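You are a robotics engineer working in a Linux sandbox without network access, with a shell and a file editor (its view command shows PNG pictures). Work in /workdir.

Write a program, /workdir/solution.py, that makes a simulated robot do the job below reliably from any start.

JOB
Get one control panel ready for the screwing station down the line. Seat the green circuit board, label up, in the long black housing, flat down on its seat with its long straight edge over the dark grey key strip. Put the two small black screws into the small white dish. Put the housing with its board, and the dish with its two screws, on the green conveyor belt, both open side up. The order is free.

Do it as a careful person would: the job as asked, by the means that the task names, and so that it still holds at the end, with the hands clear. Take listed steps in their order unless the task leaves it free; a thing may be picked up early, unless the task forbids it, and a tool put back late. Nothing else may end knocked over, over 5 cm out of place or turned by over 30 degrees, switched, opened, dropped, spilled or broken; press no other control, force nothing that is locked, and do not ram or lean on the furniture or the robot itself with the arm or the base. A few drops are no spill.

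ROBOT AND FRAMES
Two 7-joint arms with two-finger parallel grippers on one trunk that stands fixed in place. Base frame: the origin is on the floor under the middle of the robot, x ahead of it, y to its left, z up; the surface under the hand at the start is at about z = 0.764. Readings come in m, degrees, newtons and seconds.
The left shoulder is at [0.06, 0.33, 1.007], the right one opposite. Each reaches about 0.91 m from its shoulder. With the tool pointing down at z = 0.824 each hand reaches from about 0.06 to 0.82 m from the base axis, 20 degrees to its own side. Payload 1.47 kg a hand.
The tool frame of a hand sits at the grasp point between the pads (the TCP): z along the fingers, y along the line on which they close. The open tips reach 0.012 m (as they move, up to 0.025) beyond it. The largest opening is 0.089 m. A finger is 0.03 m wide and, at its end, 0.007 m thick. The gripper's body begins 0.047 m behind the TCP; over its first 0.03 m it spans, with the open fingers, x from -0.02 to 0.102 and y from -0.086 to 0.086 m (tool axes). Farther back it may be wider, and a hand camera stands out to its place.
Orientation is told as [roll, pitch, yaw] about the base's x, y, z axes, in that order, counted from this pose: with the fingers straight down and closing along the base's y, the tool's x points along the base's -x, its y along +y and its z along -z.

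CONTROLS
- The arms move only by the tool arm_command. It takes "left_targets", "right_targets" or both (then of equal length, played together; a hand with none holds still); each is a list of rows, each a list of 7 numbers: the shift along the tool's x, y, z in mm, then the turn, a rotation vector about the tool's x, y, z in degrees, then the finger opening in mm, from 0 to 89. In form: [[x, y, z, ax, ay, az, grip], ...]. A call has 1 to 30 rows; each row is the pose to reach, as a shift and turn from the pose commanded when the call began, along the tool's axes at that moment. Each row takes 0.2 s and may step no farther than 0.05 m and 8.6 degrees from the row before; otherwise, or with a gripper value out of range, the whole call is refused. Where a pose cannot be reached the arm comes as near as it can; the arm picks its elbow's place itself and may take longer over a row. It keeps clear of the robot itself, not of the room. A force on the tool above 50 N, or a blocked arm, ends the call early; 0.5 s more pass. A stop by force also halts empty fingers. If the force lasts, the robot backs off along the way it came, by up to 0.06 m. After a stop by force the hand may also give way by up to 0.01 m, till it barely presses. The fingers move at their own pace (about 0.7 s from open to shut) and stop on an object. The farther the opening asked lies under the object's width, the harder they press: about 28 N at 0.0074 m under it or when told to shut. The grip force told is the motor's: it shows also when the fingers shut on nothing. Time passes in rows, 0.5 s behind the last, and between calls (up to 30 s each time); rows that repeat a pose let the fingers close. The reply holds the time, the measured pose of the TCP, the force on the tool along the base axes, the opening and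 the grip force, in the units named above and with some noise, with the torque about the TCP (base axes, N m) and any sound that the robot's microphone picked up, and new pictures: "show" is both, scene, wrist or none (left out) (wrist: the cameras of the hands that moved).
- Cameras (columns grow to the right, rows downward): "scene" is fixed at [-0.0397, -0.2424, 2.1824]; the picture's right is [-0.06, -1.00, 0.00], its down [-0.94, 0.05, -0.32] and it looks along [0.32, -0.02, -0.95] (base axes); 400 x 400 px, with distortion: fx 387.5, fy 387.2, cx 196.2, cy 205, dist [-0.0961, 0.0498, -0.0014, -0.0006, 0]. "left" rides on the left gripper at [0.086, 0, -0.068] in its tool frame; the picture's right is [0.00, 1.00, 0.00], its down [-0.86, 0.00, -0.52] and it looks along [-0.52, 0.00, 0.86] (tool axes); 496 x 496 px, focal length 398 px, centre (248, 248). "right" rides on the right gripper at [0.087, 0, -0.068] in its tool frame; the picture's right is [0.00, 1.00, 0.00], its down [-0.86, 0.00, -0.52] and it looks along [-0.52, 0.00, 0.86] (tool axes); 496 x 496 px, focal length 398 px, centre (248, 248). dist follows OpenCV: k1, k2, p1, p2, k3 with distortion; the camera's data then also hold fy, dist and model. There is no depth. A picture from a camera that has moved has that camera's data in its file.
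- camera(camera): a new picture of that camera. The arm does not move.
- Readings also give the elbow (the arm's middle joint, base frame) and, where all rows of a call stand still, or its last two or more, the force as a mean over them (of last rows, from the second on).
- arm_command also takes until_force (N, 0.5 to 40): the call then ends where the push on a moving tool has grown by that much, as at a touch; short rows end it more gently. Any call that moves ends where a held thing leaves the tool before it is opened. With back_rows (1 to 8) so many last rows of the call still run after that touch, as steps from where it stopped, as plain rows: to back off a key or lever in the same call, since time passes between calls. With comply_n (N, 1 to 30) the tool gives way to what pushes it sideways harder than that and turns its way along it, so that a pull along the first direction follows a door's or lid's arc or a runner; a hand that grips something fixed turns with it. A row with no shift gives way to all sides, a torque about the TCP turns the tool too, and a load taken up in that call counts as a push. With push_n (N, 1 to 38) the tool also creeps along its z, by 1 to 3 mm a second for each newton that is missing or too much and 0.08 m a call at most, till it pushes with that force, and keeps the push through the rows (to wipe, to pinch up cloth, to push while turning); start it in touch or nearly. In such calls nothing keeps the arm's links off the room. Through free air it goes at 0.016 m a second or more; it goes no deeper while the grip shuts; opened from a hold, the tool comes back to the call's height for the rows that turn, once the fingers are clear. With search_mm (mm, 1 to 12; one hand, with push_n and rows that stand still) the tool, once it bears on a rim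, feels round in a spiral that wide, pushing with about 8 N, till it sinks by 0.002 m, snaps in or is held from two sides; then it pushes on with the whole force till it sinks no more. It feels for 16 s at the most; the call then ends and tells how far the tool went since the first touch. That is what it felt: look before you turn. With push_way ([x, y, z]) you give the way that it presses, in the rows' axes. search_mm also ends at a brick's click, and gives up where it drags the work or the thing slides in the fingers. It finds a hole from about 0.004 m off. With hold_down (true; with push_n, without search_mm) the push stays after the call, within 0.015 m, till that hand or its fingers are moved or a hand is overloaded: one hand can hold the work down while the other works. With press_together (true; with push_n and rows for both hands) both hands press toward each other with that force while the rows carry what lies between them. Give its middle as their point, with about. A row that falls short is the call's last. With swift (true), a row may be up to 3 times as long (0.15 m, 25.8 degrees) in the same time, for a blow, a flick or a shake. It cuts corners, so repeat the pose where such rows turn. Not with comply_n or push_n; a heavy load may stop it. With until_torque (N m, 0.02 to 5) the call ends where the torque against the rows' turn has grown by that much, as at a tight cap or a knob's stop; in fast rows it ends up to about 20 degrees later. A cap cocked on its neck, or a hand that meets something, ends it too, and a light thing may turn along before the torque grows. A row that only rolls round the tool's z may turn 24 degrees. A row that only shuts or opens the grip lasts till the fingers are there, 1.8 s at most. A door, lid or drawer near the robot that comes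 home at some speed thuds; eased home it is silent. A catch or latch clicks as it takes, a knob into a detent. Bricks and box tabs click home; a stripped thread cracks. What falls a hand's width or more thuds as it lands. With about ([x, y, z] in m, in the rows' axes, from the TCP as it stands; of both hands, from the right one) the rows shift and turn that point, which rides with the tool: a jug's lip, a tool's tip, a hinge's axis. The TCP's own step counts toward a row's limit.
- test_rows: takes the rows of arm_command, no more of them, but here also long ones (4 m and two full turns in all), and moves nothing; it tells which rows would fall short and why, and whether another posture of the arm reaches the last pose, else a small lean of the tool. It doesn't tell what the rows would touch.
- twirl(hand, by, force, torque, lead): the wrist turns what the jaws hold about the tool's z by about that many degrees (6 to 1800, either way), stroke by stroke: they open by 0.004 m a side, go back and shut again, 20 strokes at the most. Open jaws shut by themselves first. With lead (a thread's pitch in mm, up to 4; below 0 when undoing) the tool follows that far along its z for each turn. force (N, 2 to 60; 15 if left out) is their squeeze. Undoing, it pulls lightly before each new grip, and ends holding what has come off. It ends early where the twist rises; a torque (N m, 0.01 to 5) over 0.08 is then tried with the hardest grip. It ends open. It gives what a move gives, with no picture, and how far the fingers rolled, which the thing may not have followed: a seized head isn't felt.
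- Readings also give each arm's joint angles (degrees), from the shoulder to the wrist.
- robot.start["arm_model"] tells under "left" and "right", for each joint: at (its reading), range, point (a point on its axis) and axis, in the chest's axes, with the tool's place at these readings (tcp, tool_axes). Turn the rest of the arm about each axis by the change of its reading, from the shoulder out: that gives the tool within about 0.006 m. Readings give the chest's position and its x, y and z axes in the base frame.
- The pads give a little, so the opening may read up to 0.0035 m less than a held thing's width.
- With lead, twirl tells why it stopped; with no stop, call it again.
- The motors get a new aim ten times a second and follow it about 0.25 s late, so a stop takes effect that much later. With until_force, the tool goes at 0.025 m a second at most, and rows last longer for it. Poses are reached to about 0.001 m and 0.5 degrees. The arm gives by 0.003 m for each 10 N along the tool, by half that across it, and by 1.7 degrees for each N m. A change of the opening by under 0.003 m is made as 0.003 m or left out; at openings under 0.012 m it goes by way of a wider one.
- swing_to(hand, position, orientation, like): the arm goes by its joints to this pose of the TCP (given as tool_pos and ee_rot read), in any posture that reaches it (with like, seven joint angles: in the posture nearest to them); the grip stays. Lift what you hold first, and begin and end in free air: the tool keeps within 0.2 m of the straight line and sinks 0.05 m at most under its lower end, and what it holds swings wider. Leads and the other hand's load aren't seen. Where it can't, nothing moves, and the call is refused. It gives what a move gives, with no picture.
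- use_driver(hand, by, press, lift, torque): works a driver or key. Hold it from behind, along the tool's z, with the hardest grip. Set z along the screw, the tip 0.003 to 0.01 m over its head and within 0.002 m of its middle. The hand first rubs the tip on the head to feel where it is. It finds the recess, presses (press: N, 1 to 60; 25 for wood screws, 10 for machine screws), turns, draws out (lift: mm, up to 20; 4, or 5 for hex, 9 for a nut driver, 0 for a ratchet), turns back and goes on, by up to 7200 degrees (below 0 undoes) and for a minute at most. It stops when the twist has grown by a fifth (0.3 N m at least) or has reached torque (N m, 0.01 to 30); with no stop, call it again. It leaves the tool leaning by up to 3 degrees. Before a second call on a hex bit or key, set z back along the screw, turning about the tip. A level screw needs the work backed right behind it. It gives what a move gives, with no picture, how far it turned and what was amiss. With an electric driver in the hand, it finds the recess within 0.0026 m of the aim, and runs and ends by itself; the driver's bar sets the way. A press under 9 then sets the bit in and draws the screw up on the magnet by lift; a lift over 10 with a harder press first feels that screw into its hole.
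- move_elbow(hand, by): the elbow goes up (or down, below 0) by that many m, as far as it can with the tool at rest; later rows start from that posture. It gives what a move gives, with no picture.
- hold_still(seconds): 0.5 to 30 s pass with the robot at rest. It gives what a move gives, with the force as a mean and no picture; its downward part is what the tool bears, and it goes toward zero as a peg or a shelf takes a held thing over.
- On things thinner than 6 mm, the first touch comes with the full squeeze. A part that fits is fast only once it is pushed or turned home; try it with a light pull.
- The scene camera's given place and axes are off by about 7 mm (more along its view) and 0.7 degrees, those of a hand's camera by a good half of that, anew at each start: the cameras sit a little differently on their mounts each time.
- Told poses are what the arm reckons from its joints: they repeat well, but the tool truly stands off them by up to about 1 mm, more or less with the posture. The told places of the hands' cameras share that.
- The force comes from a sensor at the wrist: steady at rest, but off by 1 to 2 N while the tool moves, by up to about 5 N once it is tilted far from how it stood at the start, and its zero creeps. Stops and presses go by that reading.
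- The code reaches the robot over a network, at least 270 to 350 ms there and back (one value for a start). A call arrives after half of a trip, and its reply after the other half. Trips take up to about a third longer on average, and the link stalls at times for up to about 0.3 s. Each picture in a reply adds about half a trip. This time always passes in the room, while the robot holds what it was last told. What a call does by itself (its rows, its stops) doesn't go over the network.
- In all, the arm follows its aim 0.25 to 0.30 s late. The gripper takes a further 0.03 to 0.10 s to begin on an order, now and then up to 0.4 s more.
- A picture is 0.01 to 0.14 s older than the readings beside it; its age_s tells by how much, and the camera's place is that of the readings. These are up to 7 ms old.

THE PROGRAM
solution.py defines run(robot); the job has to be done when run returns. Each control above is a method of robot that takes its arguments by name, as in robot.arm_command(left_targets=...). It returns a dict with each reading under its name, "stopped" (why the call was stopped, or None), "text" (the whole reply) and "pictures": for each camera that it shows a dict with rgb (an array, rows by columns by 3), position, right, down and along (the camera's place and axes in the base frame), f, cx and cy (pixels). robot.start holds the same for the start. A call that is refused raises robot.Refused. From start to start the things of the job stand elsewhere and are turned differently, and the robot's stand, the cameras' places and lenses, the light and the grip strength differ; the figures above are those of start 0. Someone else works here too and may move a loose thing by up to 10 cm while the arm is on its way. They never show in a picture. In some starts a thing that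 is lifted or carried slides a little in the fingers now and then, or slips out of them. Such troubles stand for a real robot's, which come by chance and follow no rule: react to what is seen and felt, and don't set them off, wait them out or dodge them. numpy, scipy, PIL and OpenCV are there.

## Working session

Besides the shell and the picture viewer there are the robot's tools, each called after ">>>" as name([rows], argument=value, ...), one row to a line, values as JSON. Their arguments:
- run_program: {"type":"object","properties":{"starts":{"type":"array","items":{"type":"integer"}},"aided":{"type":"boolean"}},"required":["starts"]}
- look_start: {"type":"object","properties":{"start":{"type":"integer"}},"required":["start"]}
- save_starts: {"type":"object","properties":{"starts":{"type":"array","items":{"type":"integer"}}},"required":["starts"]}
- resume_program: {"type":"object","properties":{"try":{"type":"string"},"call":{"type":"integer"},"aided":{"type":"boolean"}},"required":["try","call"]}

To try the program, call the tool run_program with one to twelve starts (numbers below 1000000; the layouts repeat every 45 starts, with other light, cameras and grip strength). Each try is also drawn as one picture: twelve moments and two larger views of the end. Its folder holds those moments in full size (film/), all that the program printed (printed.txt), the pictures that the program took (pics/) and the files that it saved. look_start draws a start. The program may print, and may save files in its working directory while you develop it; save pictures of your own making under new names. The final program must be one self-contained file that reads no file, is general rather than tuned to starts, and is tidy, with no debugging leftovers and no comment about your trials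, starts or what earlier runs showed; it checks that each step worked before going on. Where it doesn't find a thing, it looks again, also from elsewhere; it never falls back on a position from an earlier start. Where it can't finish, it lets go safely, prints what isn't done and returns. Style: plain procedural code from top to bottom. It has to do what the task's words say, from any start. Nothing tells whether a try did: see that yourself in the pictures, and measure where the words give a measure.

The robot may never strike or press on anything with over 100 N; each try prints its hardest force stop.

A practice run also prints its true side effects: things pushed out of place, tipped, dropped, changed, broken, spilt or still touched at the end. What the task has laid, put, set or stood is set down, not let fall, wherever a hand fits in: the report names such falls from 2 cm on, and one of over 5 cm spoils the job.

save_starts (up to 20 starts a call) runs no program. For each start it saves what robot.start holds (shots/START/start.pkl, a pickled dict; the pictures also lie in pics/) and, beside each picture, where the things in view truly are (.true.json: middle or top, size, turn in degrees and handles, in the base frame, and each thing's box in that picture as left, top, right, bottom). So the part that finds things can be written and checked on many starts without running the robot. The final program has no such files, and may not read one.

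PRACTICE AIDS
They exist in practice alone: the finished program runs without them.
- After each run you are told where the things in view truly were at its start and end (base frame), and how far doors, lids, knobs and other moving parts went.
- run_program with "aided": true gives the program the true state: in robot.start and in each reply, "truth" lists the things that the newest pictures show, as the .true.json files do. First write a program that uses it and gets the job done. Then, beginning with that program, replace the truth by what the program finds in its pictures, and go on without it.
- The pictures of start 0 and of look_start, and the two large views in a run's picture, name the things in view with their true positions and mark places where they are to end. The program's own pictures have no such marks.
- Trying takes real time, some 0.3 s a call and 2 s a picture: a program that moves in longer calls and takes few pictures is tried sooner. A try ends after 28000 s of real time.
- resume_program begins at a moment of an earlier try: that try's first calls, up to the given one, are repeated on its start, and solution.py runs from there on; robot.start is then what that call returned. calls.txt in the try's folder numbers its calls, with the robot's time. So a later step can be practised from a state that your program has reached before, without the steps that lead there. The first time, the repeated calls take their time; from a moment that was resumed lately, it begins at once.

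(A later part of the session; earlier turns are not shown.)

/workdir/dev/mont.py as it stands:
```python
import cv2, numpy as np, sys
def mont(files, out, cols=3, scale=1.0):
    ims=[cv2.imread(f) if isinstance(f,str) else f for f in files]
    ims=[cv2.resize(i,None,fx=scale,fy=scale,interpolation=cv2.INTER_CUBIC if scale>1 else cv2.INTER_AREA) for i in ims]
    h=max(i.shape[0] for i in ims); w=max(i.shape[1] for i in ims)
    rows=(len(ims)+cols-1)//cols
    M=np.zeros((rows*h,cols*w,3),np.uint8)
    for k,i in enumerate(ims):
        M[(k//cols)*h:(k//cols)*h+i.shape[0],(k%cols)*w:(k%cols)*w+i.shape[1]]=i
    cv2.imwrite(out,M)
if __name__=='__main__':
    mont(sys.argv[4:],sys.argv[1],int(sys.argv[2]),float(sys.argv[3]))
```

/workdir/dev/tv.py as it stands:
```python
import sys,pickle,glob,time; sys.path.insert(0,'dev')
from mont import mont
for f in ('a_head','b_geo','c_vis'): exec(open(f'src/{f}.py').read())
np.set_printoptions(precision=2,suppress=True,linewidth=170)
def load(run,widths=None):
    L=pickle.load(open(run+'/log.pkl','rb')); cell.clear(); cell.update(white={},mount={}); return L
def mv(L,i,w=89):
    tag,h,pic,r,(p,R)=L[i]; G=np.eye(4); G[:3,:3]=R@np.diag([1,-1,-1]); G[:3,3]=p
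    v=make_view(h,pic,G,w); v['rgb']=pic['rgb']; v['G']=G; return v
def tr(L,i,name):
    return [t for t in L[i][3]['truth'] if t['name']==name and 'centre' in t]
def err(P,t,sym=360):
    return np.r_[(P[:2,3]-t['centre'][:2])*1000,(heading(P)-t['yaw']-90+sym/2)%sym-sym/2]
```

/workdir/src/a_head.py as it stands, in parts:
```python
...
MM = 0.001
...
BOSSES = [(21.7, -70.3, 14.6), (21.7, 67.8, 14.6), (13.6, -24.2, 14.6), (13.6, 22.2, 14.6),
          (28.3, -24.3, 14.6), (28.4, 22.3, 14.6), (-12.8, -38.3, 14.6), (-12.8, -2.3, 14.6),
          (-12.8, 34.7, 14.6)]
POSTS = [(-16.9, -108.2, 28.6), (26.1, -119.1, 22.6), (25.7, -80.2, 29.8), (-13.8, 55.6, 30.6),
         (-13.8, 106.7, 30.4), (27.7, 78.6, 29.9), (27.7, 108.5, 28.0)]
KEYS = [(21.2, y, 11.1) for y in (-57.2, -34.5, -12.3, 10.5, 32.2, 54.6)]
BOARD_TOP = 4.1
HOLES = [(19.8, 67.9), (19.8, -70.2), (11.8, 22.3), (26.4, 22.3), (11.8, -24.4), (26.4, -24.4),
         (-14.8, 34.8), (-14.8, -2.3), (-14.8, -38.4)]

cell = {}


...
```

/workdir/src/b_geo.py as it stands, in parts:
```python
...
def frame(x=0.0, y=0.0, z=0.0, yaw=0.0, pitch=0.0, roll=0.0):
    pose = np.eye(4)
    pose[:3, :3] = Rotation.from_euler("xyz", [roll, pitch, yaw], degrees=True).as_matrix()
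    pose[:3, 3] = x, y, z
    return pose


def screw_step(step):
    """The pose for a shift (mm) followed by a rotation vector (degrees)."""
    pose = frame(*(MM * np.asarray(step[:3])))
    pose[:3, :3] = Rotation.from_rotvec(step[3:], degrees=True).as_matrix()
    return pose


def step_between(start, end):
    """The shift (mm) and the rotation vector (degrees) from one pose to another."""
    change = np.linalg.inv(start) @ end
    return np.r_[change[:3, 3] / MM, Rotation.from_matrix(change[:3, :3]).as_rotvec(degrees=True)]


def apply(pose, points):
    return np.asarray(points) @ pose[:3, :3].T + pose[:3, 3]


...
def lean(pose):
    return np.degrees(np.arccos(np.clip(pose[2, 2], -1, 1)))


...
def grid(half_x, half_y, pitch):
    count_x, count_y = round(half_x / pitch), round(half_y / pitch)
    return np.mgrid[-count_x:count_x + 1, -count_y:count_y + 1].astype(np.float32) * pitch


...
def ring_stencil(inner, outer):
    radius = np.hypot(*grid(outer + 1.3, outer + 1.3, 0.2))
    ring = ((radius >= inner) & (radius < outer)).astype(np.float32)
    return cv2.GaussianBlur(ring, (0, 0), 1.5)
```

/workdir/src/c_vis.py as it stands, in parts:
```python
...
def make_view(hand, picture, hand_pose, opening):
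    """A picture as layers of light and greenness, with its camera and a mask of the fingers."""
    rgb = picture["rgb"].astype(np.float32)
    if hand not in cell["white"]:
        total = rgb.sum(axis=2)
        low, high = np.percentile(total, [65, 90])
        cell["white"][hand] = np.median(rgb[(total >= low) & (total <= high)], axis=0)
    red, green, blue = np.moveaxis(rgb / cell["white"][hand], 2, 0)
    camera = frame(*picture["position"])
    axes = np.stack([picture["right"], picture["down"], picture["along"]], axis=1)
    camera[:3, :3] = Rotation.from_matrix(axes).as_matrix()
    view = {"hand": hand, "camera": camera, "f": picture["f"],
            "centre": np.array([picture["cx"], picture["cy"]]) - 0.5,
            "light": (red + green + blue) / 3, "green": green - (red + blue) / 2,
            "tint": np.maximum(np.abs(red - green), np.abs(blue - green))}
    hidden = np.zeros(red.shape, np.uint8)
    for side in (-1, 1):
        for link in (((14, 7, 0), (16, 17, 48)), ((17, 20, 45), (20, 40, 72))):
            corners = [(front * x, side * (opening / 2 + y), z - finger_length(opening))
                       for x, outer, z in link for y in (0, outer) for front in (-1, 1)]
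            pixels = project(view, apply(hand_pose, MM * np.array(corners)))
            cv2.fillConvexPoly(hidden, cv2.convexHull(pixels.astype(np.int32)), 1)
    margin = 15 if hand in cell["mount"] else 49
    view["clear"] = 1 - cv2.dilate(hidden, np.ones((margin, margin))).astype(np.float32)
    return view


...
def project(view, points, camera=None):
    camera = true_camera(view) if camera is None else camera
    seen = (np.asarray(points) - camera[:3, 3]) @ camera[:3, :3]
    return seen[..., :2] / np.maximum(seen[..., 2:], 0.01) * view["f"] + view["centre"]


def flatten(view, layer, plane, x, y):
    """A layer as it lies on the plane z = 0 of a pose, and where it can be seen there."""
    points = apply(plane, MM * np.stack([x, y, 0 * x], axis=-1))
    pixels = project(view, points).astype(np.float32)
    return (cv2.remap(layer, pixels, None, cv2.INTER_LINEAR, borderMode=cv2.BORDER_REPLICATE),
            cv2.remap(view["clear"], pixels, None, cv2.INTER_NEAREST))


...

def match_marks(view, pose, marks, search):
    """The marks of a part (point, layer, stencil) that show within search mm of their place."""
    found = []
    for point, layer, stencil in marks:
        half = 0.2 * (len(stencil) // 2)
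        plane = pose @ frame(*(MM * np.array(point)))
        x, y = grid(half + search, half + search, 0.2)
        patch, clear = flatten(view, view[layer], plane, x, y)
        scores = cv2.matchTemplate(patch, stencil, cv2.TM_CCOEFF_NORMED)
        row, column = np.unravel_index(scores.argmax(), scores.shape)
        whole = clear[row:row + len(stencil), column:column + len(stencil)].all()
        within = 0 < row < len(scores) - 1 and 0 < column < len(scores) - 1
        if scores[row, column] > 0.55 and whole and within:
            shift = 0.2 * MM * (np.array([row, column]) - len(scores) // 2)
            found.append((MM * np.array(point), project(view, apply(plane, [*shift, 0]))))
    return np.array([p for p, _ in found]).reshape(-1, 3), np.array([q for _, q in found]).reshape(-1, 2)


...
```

View /workdir/view/a.png

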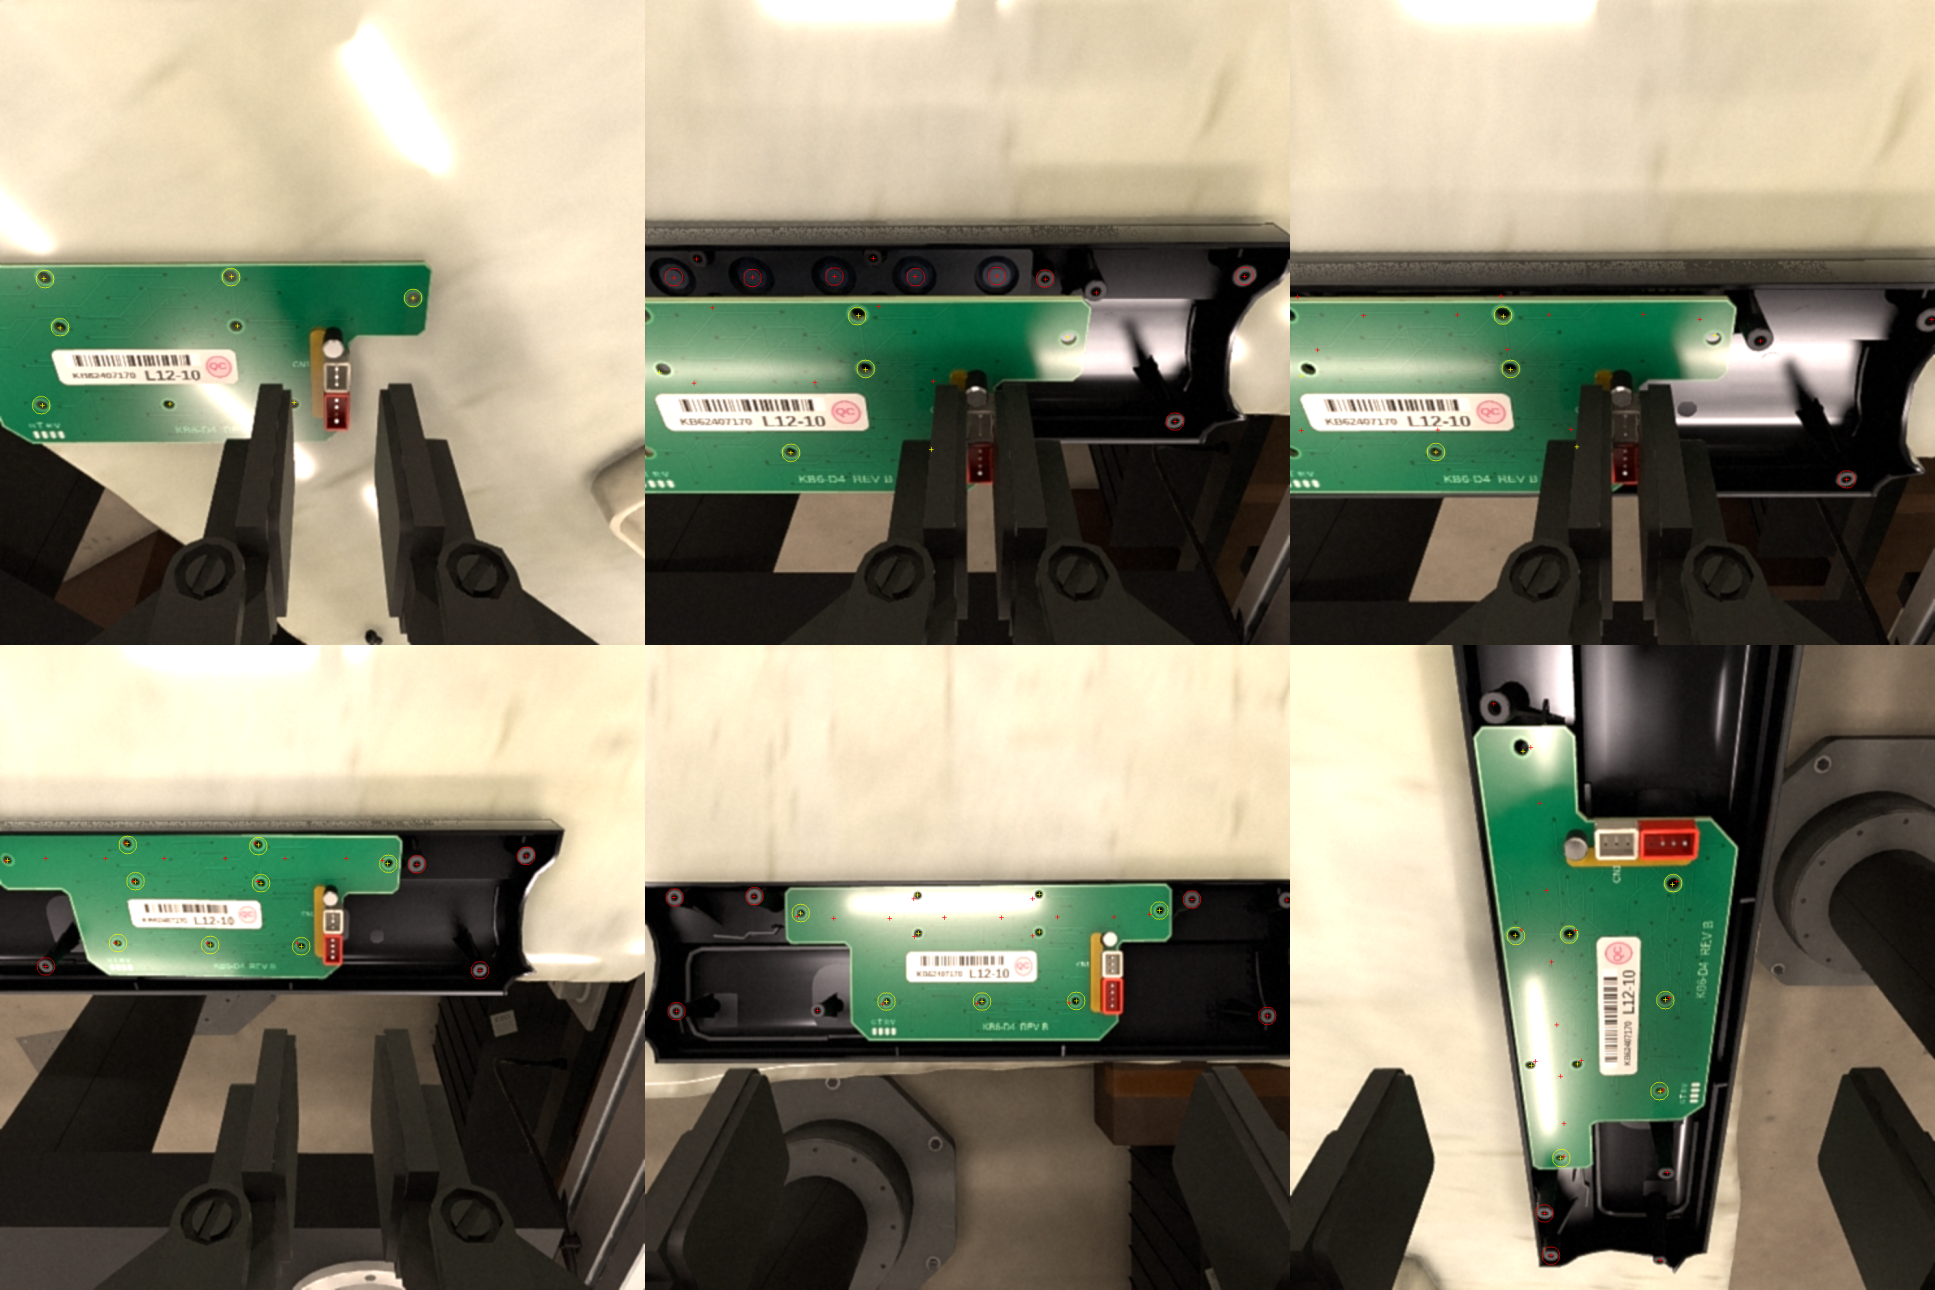

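```bash
cd /workdir; python - <<'E'
s=open('src/c_vis.py').read()
a=s.index('def match_marks'); 
s=s[:a]+'''def match_rings(view, pose, rings, search):
    """The round marks of a part that show within search mm of their place.

    Each match is the mark's point on the part, its pixel, and the ways in which it counts.
    """
    matches = []
    for point, layer, stencil in rings:
        half = 0.2 * (len(stencil) // 2)
        plane = pose @ frame(*(MM * np.array(point)))
        patch, clear = flatten(view, view[layer], plane, *grid(half + search, half + search, 0.2))
        scores = cv2.matchTemplate(patch, stencil, cv2.TM_CCOEFF_NORMED)
        row, column = np.unravel_index(scores.argmax(), scores.shape)
        whole = clear[row:row + len(stencil), column:column + len(stencil)].all()
        within = 0 < row < len(scores) - 1 and 0 < column < len(scores) - 1
        if scores[row, column] > 0.55 and whole and within:
            shift = 0.2 * MM * (np.array([row, column]) - len(scores) // 2)
            matches.append((point, project(view, apply(plane, [*shift, 0])), np.eye(2)))
    return matches


def match_edges(view, pose, edges, search):
    """The same for points on the edges where the board's green ends; they count across the edge."""
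    matches = []
    across, along = grid(search + 0.6, 2.0, 0.1)
    for point, outward in edges:
        plane = pose @ frame(*(MM * np.array(point)), outward)
        patch, clear = flatten(view, view["green"], plane, across, along)
        profile = cv2.GaussianBlur(patch.mean(axis=1), (0, 0), 2.0).ravel()
        drop = profile[:-6] - profile[6:]
        at = drop.argmax()
        if drop[at] > 0.025 and 0 < at < len(drop) - 1 and clear[max(at - 5, 0):at + 12].all():
            shift = MM * across[at + 3, 0]
            pixel, further = project(view, apply(plane, [[shift, 0, 0], [shift, MM, 0]]))
            way = (further - pixel) / np.linalg.norm(further - pixel)
            matches.append((point, pixel, np.eye(2) - np.outer(way, way)))
    return matches


def fit_part(views, pose, marks, freedom, searches=(5, 2), mount_freedom=(0,) * 6):
    """Fits a part's pose to its marks; returns it with the number of marks that agree.

    freedom tells how far the pose may be off (mm, degrees). With mount_freedom the way in
    which the camera sits on its mount is fitted, too.
    """
    hand, first = views[0]["hand"], pose
    mount = cell["mount"].get(hand, np.eye(4))
    scale = np.r_[freedom, mount_freedom]

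    def misses(unknown):
        step = unknown * scale
        part, seat = first @ screw_step(step[:6]), mount @ screw_step(step[6:])
        return np.concatenate([
            np.einsum("nij,nj->ni", ways, project(view, apply(part, MM * points), view["camera"] @ seat) - pixels)
            for view, points, pixels, ways in found])

    def errors(unknown):
        miss = misses(unknown)
        damped = miss / (1 + (miss ** 2).sum(axis=1, keepdims=True) / softness ** 2) ** 0.4
        return np.r_[damped.ravel() / 0.4, unknown]

    unknown = np.zeros(12)
    for search in searches:
        found = []
        for view in views:
            matches = match_rings(view, pose, marks[0], search) + match_edges(view, pose, marks[1], search)
            if matches:
                found.append((view, *map(np.array, zip(*matches))))
        if not found:
            return first, 0
        for softness in (3.0 * search, 1.0):
            unknown = least_squares(errors, unknown, max_nfev=30).x
        pose = first @ screw_step(unknown[:6] * scale[:6])
        if any(mount_freedom):
            cell["mount"][hand] = mount @ screw_step(unknown[6:] * scale[6:])
    return pose, int((np.linalg.norm(misses(unknown), axis=1) < 1.5).sum())


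HOUSING_MARKS = ([(point, "light", ring_stencil(1.0, 2.2)) for point in BOSSES]
                 + [(point, "light", ring_stencil(1.2, 2.6)) for point in POSTS]
                 + [(point, "light", ring_stencil(0.0, 3.6)) for point in KEYS], [])
BOARD_MARKS = ([((*hole, BOARD_TOP), "green", -ring_stencil(0.0, 2.1)) for hole in HOLES],
               [((x, y, BOARD_TOP), outward) for start, end, count, outward in GREEN_EDGES
                for x, y in np.linspace(start, end, count)])
'''
open('src/c_vis.py','w').write(s)
s=open('src/a_head.py').read()
s=s.replace('''
cell = {}''','''# Edges of the board and of its label: start, end, number of points, heading away from the green.
GREEN_EDGES = [((29.3, -68), (29.3, 68), 18, 0), ((-29.3, -42), (-29.3, 38), 11, 180),
               ((14, -73.9), (25, -73.9), 3, -90), ((14, 73.9), (25, 73.9), 3, 90),
               ((8.7, -68), (8.7, -62), 2, 180), ((8.7, 55), (8.7, 68), 3, 180),
               ((-18, 48.5), (2, 48.5), 4, 90), ((-7.0, -19), (-7.0, 23), 6, 0),
               ((4.7, -19), (4.7, 23), 6, 180), ((-3.5, -23.3), (1.2, -23.3), 2, 90),
               ((-3.5, 27.0), (1.2, 27.0), 2, -90)]

cell = {}''')
open('src/a_head.py','w').write(s)
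E
cat > dev/t4.py <<'E'
exec(open('dev/tv.py').read())
L=load('runs/005_start0'); mv(L,14)
cell['mount']['right']=screw_step([-2.5,-.69,-.84,-.185,-.268,.08])
def resid(v,B):
    out=[]
    for start,end,count,o in GREEN_EDGES:
        E=[((x,y,BOARD_TOP),o) for x,y in np.linspace(start,end,count)]
        d=[]
        for p,pix,W in match_edges(v,B,E,1.5):
            pl=B@frame(*(MM*np.array(p)),o); a,b=project(v,apply(pl,[[0,0,0],[MM,0,0]]))
            d.append((W@(pix-a))@(W@(b-a))/np.sum((W@(b-a))**2))
        out.append(np.median(d) if d else np.nan)
    return np.array(out)
V=[mv(L,i,w) for i,w in((24,20),(25,89),(26,89),(27,89))]
B=frame(.422,-.251,.774)
B1,n=fit_part(V,B,(BOARD_MARKS[0],[]),(5,5,10,10,10,3)); print(n)
for v in V: print(resid(v,B1))
H=frame(.419,-.249,.76)
for i,w in ((16,20),(17,20),(18,7),(19,7),(20,7),(21,7),(22,7),(23,20),(24,20),(25,89),(26,89),(27,89)):
    v=mv(L,i,w); Bt=tr(L,i,'circuit board')[0]
    B=frame(*Bt['centre'][:2],Bt['centre'][2]-.0055,Bt['yaw']+90)
    B1,n=fit_part([v],B,BOARD_MARKS,(5,5,10,10,10,3))
    print(i,n,'inhand',step_between(v['G'],B1),'lean %.2f'%lean(B1),'z %.1f'%((B1[2,3]-.76)*1000),resid(v,B1))
E
python dev/t4.py
```

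```text
22
[ 0.1   0.7   0.4    nan  0.3   0.2   0.75 -0.25 -0.1  -0.2   0.  ]
[ 0.9   0.9   0.8  -0.4   0.8   1.2  -0.4  -0.3   0.2  -0.45  0.5 ]
[ 0.1   0.9   0.7  -0.2   1.05 -0.1  -0.2  -0.1  -0.1  -0.35  0.1 ]
[ 0.85  0.6   0.65  0.5   0.8   0.9   0.7  -0.15  0.   -0.1  -0.45]
16 37 inhand [  3.58  48.76 -50.03  -0.05   0.62   0.08] lean 0.62 z -0.2 [ 0.3  0.   0.1  nan -0.1  nan  nan -0.1  0.   0.  -0.1]
17 28 inhand [  4.33  49.93 -29.53  -0.63   0.16   0.65] lean 0.56 z -0.0 [ 0.    0.    0.1    nan   nan   nan   nan -0.2  -0.05  1.4   0.  ]
18 31 inhand [  4.29  49.77 -30.33  -0.45   0.03   0.21] lean 0.35 z 0.3 [ 0.    0.    0.     nan -0.1    nan   nan -0.05 -0.05  1.35  0.  ]
19 30 inhand [  4.62  49.62 -30.24  -0.13   0.05  -0.02] lean 0.46 z 39.4 [-0.1   0.    0.     nan  0.     nan   nan -0.1  -0.05  1.55  0.  ]
20 34 inhand [  6.07  49.55 -30.33  -0.11  -0.3    0.14] lean 0.29 z 39.9 [ 1.4   0.    0.     nan   nan   nan   nan -0.1  -0.1   0.    0.05]
21 35 inhand [  6.22  49.32 -30.28  -0.34  -0.09   0.21] lean 0.44 z 19.2 [ 0.1 -0.1 -0.1  nan  0.1  nan  nan -0.1  0.   0.   0. ]
22 38 inhand [  6.18  48.85 -30.82  -1.37   0.54   0.35] lean 1.63 z 15.2 [0.   0.1  0.    nan 0.2   nan  nan 0.   0.   0.   0.05]
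23 37 inhand [  6.84  48.59 -32.33  -2.38  -1.35   0.36] lean 2.53 z 14.0 [ 0.    0.05  0.     nan   nan   nan   nan -0.1  -0.1   0.    0.05]
24 62 inhand [   5.39   48.11 -112.25   -1.69   -0.74   -0.17] lean 1.62 z 14.3 [ 0.    0.2   0.2    nan  0.4  -0.1   0.2   0.   -0.25  0.    0.15]
25 46 inhand [ -14.96   -1.99 -104.09   -1.98   31.89    0.68] lean 2.57 z 15.3 [ 1.   0.2  0.   0.1  0.6  1.  -0.2  0.  -0.1  0.3  0.1]
26 55 inhand [ -15.62    3.54 -104.2    22.87   21.55   87.7 ] lean 2.84 z 14.8 [ 0.1   0.4   0.    0.1   0.9   0.   -0.2   0.   -0.1   0.    0.05]
27 50 inhand [  2.99   3.73 -54.11   0.36  -4.99  89.39] lean 4.54 z 16.0 [ 0.2   0.2  -0.4  -0.7   0.15  1.6   0.15 -0.1   0.1  -0.15  0.1 ]
```

```bash
cd /workdir; cat > dev/t5.py <<'E'
exec(open('dev/tv.py').read())
L=load('runs/005_start0'); mv(L,14)
ims=[]
for i,w,(a,b,c,d) in ((19,7,(215,335,200,370)),(20,7,(215,335,200,370)),(26,89,(80,200,170,340))):
    v=mv(L,i,w)
    ims.append(np.clip(v['rgb'][a:b,c:d,::-1]*1.4,0,255).astype(np.uint8))
for i,w,(a,b,c,d) in ((19,7,(215,335,200,370)),(20,7,(215,335,200,370)),(26,89,(80,200,170,340))):
    v=mv(L,i,w)
    ims.append(cv2.cvtColor(np.clip(v['green'][a:b,c:d]*600+50,0,255).astype(np.uint8),cv2.COLOR_GRAY2BGR))
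mont(ims,'view/a.png',3,3.6)
E
python dev/t5.py
```

```text
(no output)
```

View /workdir/view/a.png

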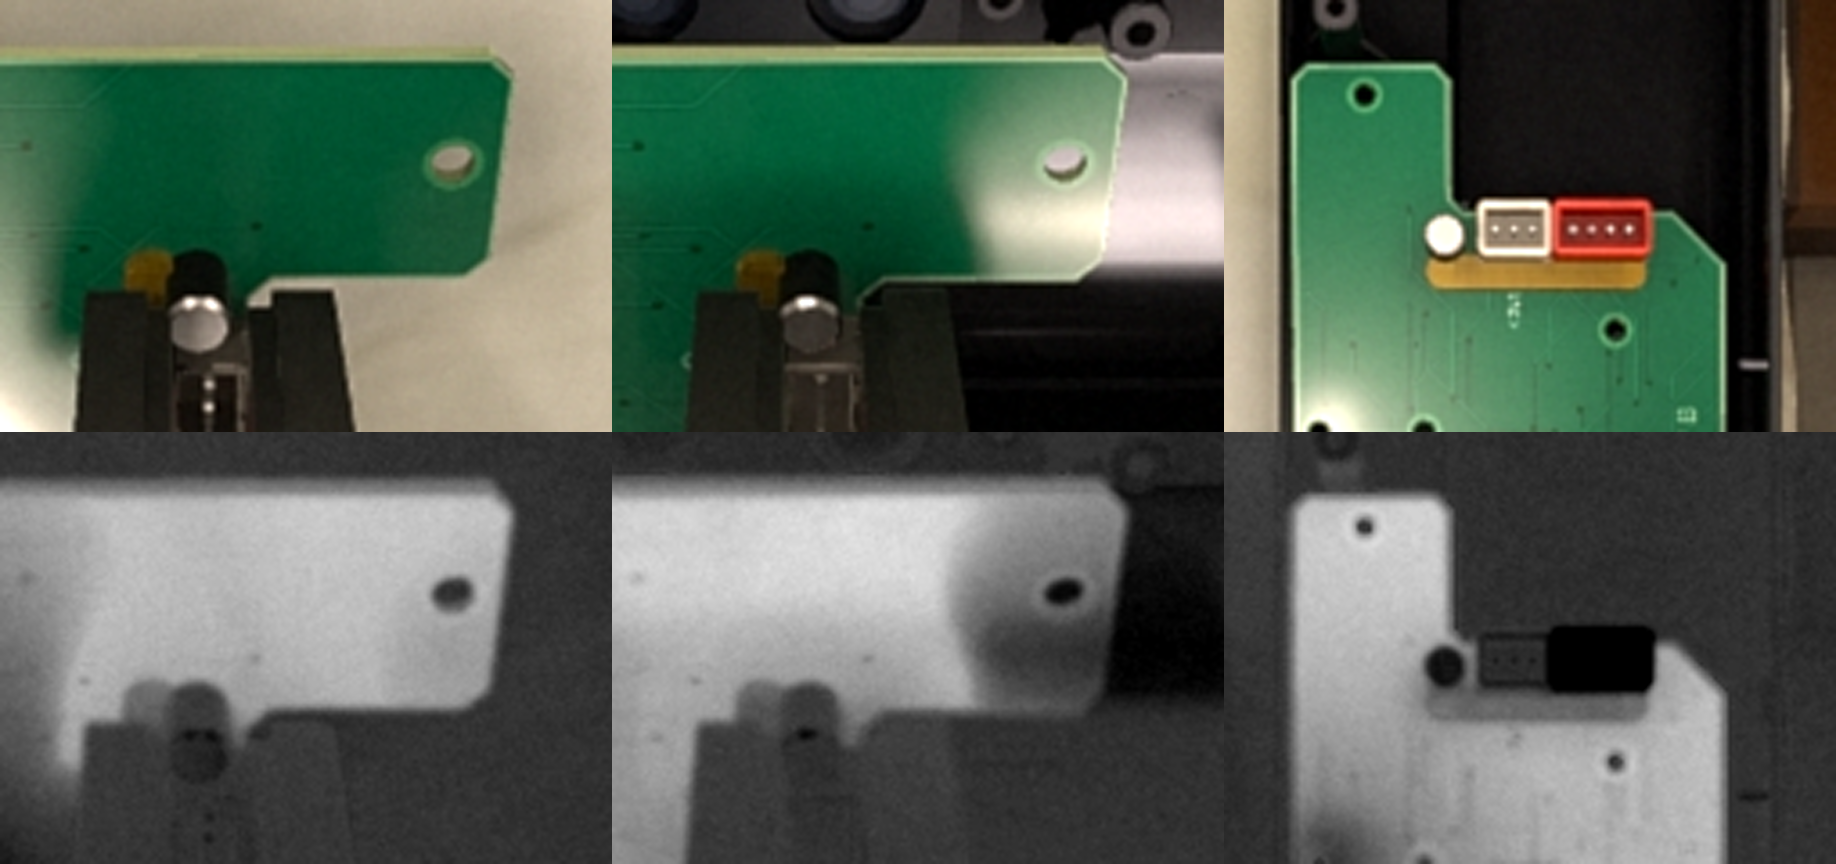

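```bash
cd /workdir; python - <<'E'
s=open('src/c_vis.py').read()
a=s.index('def match_edges'); b=s.index('def fit_part')
s=s[:a]+'''def match_edges(view, pose, edges, search):
    """The same for points where the board's green gives way to its pale border or its label."""
    matches = []
    across, along = grid(search + 2.4, 2.0, 0.1)
    for point, outward in edges:
        plane = pose @ frame(*(MM * np.array(point)), outward)
        red, clear = flatten(view, view["red"], plane, across, along)
        green, _ = flatten(view, view["green"], plane, across, along)
        red, green = (cv2.GaussianBlur(patch.mean(axis=1), (0, 0), 1.5).ravel() for patch in (red, green))
        at = np.arange(24, len(red) - 24)
        rise, drop = red[at + 3] - red[at - 3], green[at - 12] - green[at + 24]
        best = (rise * np.clip(drop, 0, 0.1)).argmax()
        if rise[best] > 0.04 and drop[best] > 0.04 and 0 < best < len(at) - 1 and clear[best + 14:best + 34].all():
            shift = MM * across[at[best], 0]
            pixel, further = project(view, apply(plane, [[shift, 0, 0], [shift, MM, 0]]))
            way = (further - pixel) / np.linalg.norm(further - pixel)
            matches.append((point, pixel, np.eye(2) - np.outer(way, way)))
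    return matches


'''+s[b:]
s=s.replace('''"light": (red + green + blue) / 3, "green"''','''"red": red, "light": (red + green + blue) / 3, "green"''')
s=s.replace('-ring_stencil(0.0, 2.1)','-ring_stencil(0.0, 1.45)')
open('src/c_vis.py','w').write(s)
E
python dev/t4.py
```

```text
30
[ 0.   -0.35 -0.5    nan -0.45 -0.1  -0.4  -0.1   0.05  0.    0.05]
[-0.6  -0.2  -0.3  -1.4  -0.1  -0.2  -0.75 -0.15  0.2  -0.35  0.5 ]
[-0.3 -0.3 -0.3 -1.  -0.3 -0.4 -0.5  0.1 -0.1 -0.2  0.2]
[-0.4  -0.2   0.35 -0.1  -0.1  -0.3  -0.05 -0.05  0.    0.1  -0.3 ]
16 46 inhand [  3.41  48.82 -50.24  -0.     0.09   0.15] lean 0.13 z -0.5 [ 0.    0.    0.     nan -0.15   nan   nan -0.1   0.    0.05 -0.05]
17 34 inhand [  4.    49.92 -29.87  -0.07   0.07   0.29] lean 0.07 z -0.4 [ 0.   0.   0.   nan  nan  nan  nan -0.1 -0.1  nan  0. ]
18 39 inhand [  4.    49.77 -30.66  -0.07  -0.23   0.09] lean 0.23 z -0.1 [ 0.   -0.05  0.     nan -0.1    nan   nan  0.   -0.1   0.2   0.  ]
19 38 inhand [  4.48  49.66 -30.48  -0.04  -0.34   0.06] lean 0.64 z 39.2 [ 0.   -0.05  0.     nan  0.     nan   nan -0.1   0.     nan  0.  ]
20 41 inhand [  5.64  49.86 -30.91  -0.04  -0.24   0.13] lean 0.20 z 39.3 [ 0.  -0.1  0.   nan  nan  nan  nan -0.1  0.  -0.1  0. ]
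21 42 inhand [  5.67  49.68 -31.    -0.01  -0.24   0.11] lean 0.18 z 18.5 [ 0.   -0.05 -0.1    nan  0.     nan   nan -0.1   0.05 -0.05 -0.05]
22 41 inhand [  5.57  49.32 -31.77  -0.96  -0.61   0.17] lean 1.36 z 14.3 [ 0.   -0.1  -0.1    nan  0.     nan   nan -0.2   0.05 -0.1   0.  ]
23 35 inhand [  6.2   49.05 -33.25  -2.12  -1.85   0.16] lean 2.67 z 13.1 [-0.1  -0.1  -0.1    nan   nan   nan   nan -0.2   0.   -0.1  -0.05]
24 51 inhand [   4.86   48.57 -114.11   -2.19   -1.96   -0.1 ] lean 2.72 z 12.5 [-0.05 -0.1   0.     nan -0.45 -0.1  -0.1  -0.2   0.1  -0.1  -0.15]
25 53 inhand [ -16.53   -1.85 -107.27   -2.15   29.32    0.76] lean 3.08 z 11.8 [-0.1  -0.1  -0.1  -0.1  -0.3    nan  0.15 -0.1   0.   -0.2  -0.15]
26 58 inhand [ -16.91    3.65 -106.26   23.19   21.7    87.61] lean 2.58 z 12.4 [-0.2  -0.1   0.    0.   -0.35 -0.3   0.   -0.05  0.   -0.2  -0.15]
27 55 inhand [  0.97   3.58 -57.39  -0.5   -2.41  89.99] lean 2.18 z 12.7 [-0.1  -0.1   0.1  -0.1  -0.2  -0.25 -0.2  -0.1   0.    0.   -0.3 ]
```

```bash
cd /workdir; python - <<'E'
s=open('src/a_head.py').read()
a=s.index('GREEN_EDGES ='); b=s.index('\ncell = {}')
s=s[:a]+'''GREEN_EDGES = [((29.0, -68), (29.0, 68), 18, 0), ((-29.0, -42), (-29.0, 38), 11, 180),
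               ((14, -73.6), (25, -73.6), 3, -90), ((14, 73.5), (25, 73.5), 3, 90),
               ((9.0, -68), (9.0, -62), 2, 180), ((9.0, 55), (9.0, 68), 3, 180),
               ((-18, 48.2), (2, 48.2), 4, 90), ((-7.1, -19), (-7.1, 23), 6, 0),
               ((4.7, -19), (4.7, 23), 6, 180), ((-3.5, -23.3), (1.2, -23.3), 2, 90),
               ((-3.5, 27.0), (1.2, 27.0), 2, -90)]
'''+s[b:]
open('src/a_head.py','w').write(s)
E
python dev/t4.py | cut -c1-90 | tail -12; python dev/t2.py | grep ' B ' | cut -c1-60
python - <<'E'
import sys; sys.path.insert(0,'/workdir/dev')
from mont import *
import pickle
ims=[cv2.resize(cv2.imread(f'/workdir/shots/{s}/pics/000_scene.png'),(600,600)) for s in (2,39)]
for s,i in ((2,3),(2,4),(39,3),(13,3)):
    L=pickle.load(open(f'/workdir/runs/007_start{s}/log.pkl','rb')); ims.append(cv2.resize(L[i][2]['rgb'][...,::-1],(600,600)))
mont(ims,'/workdir/view/a.png',3,1)
E
```

```text
16 46 inhand [  3.77  48.63 -49.71  -0.55   0.58   0.41] lean 0.74 z 0.1 [0.   0.   0.    
17 34 inhand [  4.33  49.73 -29.52  -0.32   0.46   0.44] lean 0.51 z -0.0 [0.   0.1  0.   
18 39 inhand [  4.31  49.6  -30.34  -0.36   0.22   0.19] lean 0.34 z 0.2 [0.  0.  0.1 nan 
19 38 inhand [  4.76  49.47 -30.17  -0.36   0.16   0.24] lean 0.66 z 39.5 [ 0.   -0.1   0.
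20 42 inhand [  5.92  49.67 -30.6   -0.28   0.14   0.31] lean 0.45 z 39.6 [ 0.  -0.1  0.  
21 42 inhand [  5.98  49.5  -30.64  -0.43   0.19   0.32] lean 0.61 z 18.9 [ 0.   -0.05  0.
22 40 inhand [  5.9   49.14 -31.38  -1.32  -0.22   0.41] lean 1.56 z 14.7 [ 0.   -0.1   0.
23 35 inhand [  6.43  48.87 -32.96  -2.32  -1.58   0.38] lean 2.63 z 13.4 [ 0.   -0.05  0.
24 51 inhand [   5.18   48.39 -113.28   -2.32   -1.85    0.08] lean 2.75 z 13.3 [ 0.    0.
25 55 inhand [ -15.93   -1.82 -106.26   -1.92   29.97    0.62] lean 2.54 z 12.9 [ 0.    0.
26 60 inhand [ -16.37    3.61 -105.32   23.03   22.13   87.69] lean 2.32 z 13.5 [ 0.   0. 
27 56 inhand [  1.54   3.58 -56.45  -0.49  -2.87  89.94] lean 2.59 z 13.7 [-0.05  0.    0.
    B 0.72 69 [-0.48  0.79 -0.08] z0.46 lean1.31  D 0.45 [-1
    B 0.81 69 [-1.6  -0.34  0.32] z0.97 lean1.76  D 0.44 [-1
    B 0.77 69 [1.55 1.   0.42] z1.54 lean0.68  D 0.42 [ 2.  
    B 0.69 69 [ 0.68  1.49 -0.8 ] z0.46 lean0.58  D 0.41 [ 0
    B 0.78 69 [-0.86  0.99  0.05] z0.51 lean0.97  D 0.44 [-1
    B 0.70 68 [-1.53 -0.56 -0.48] z0.26 lean1.13  D 0.41 [-1
    B 0.74 66 [-1.84 -1.44 -0.65] z0.62 lean1.69  D 0.43 [-2
    B 0.80 68 [ 1.69 -0.7   0.25] z1.57 lean0.63  D 0.40 [ 3
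    B 0.73 68 [-0.79  0.4   0.01] z0.96 lean0.85  D 0.42 [-1
    B 0.87 69 [ 1.07 -0.02  0.3 ] z0.83 lean0.81  D 0.44 [1.
    B 0.73 67 [-1.4   0.83 -0.86] z0.72 lean0.75  D 0.45 [-2
    B 0.72 69 [ 1.31 -2.68  0.25] z1.21 lean1.06  D 0.39 [ 0
```

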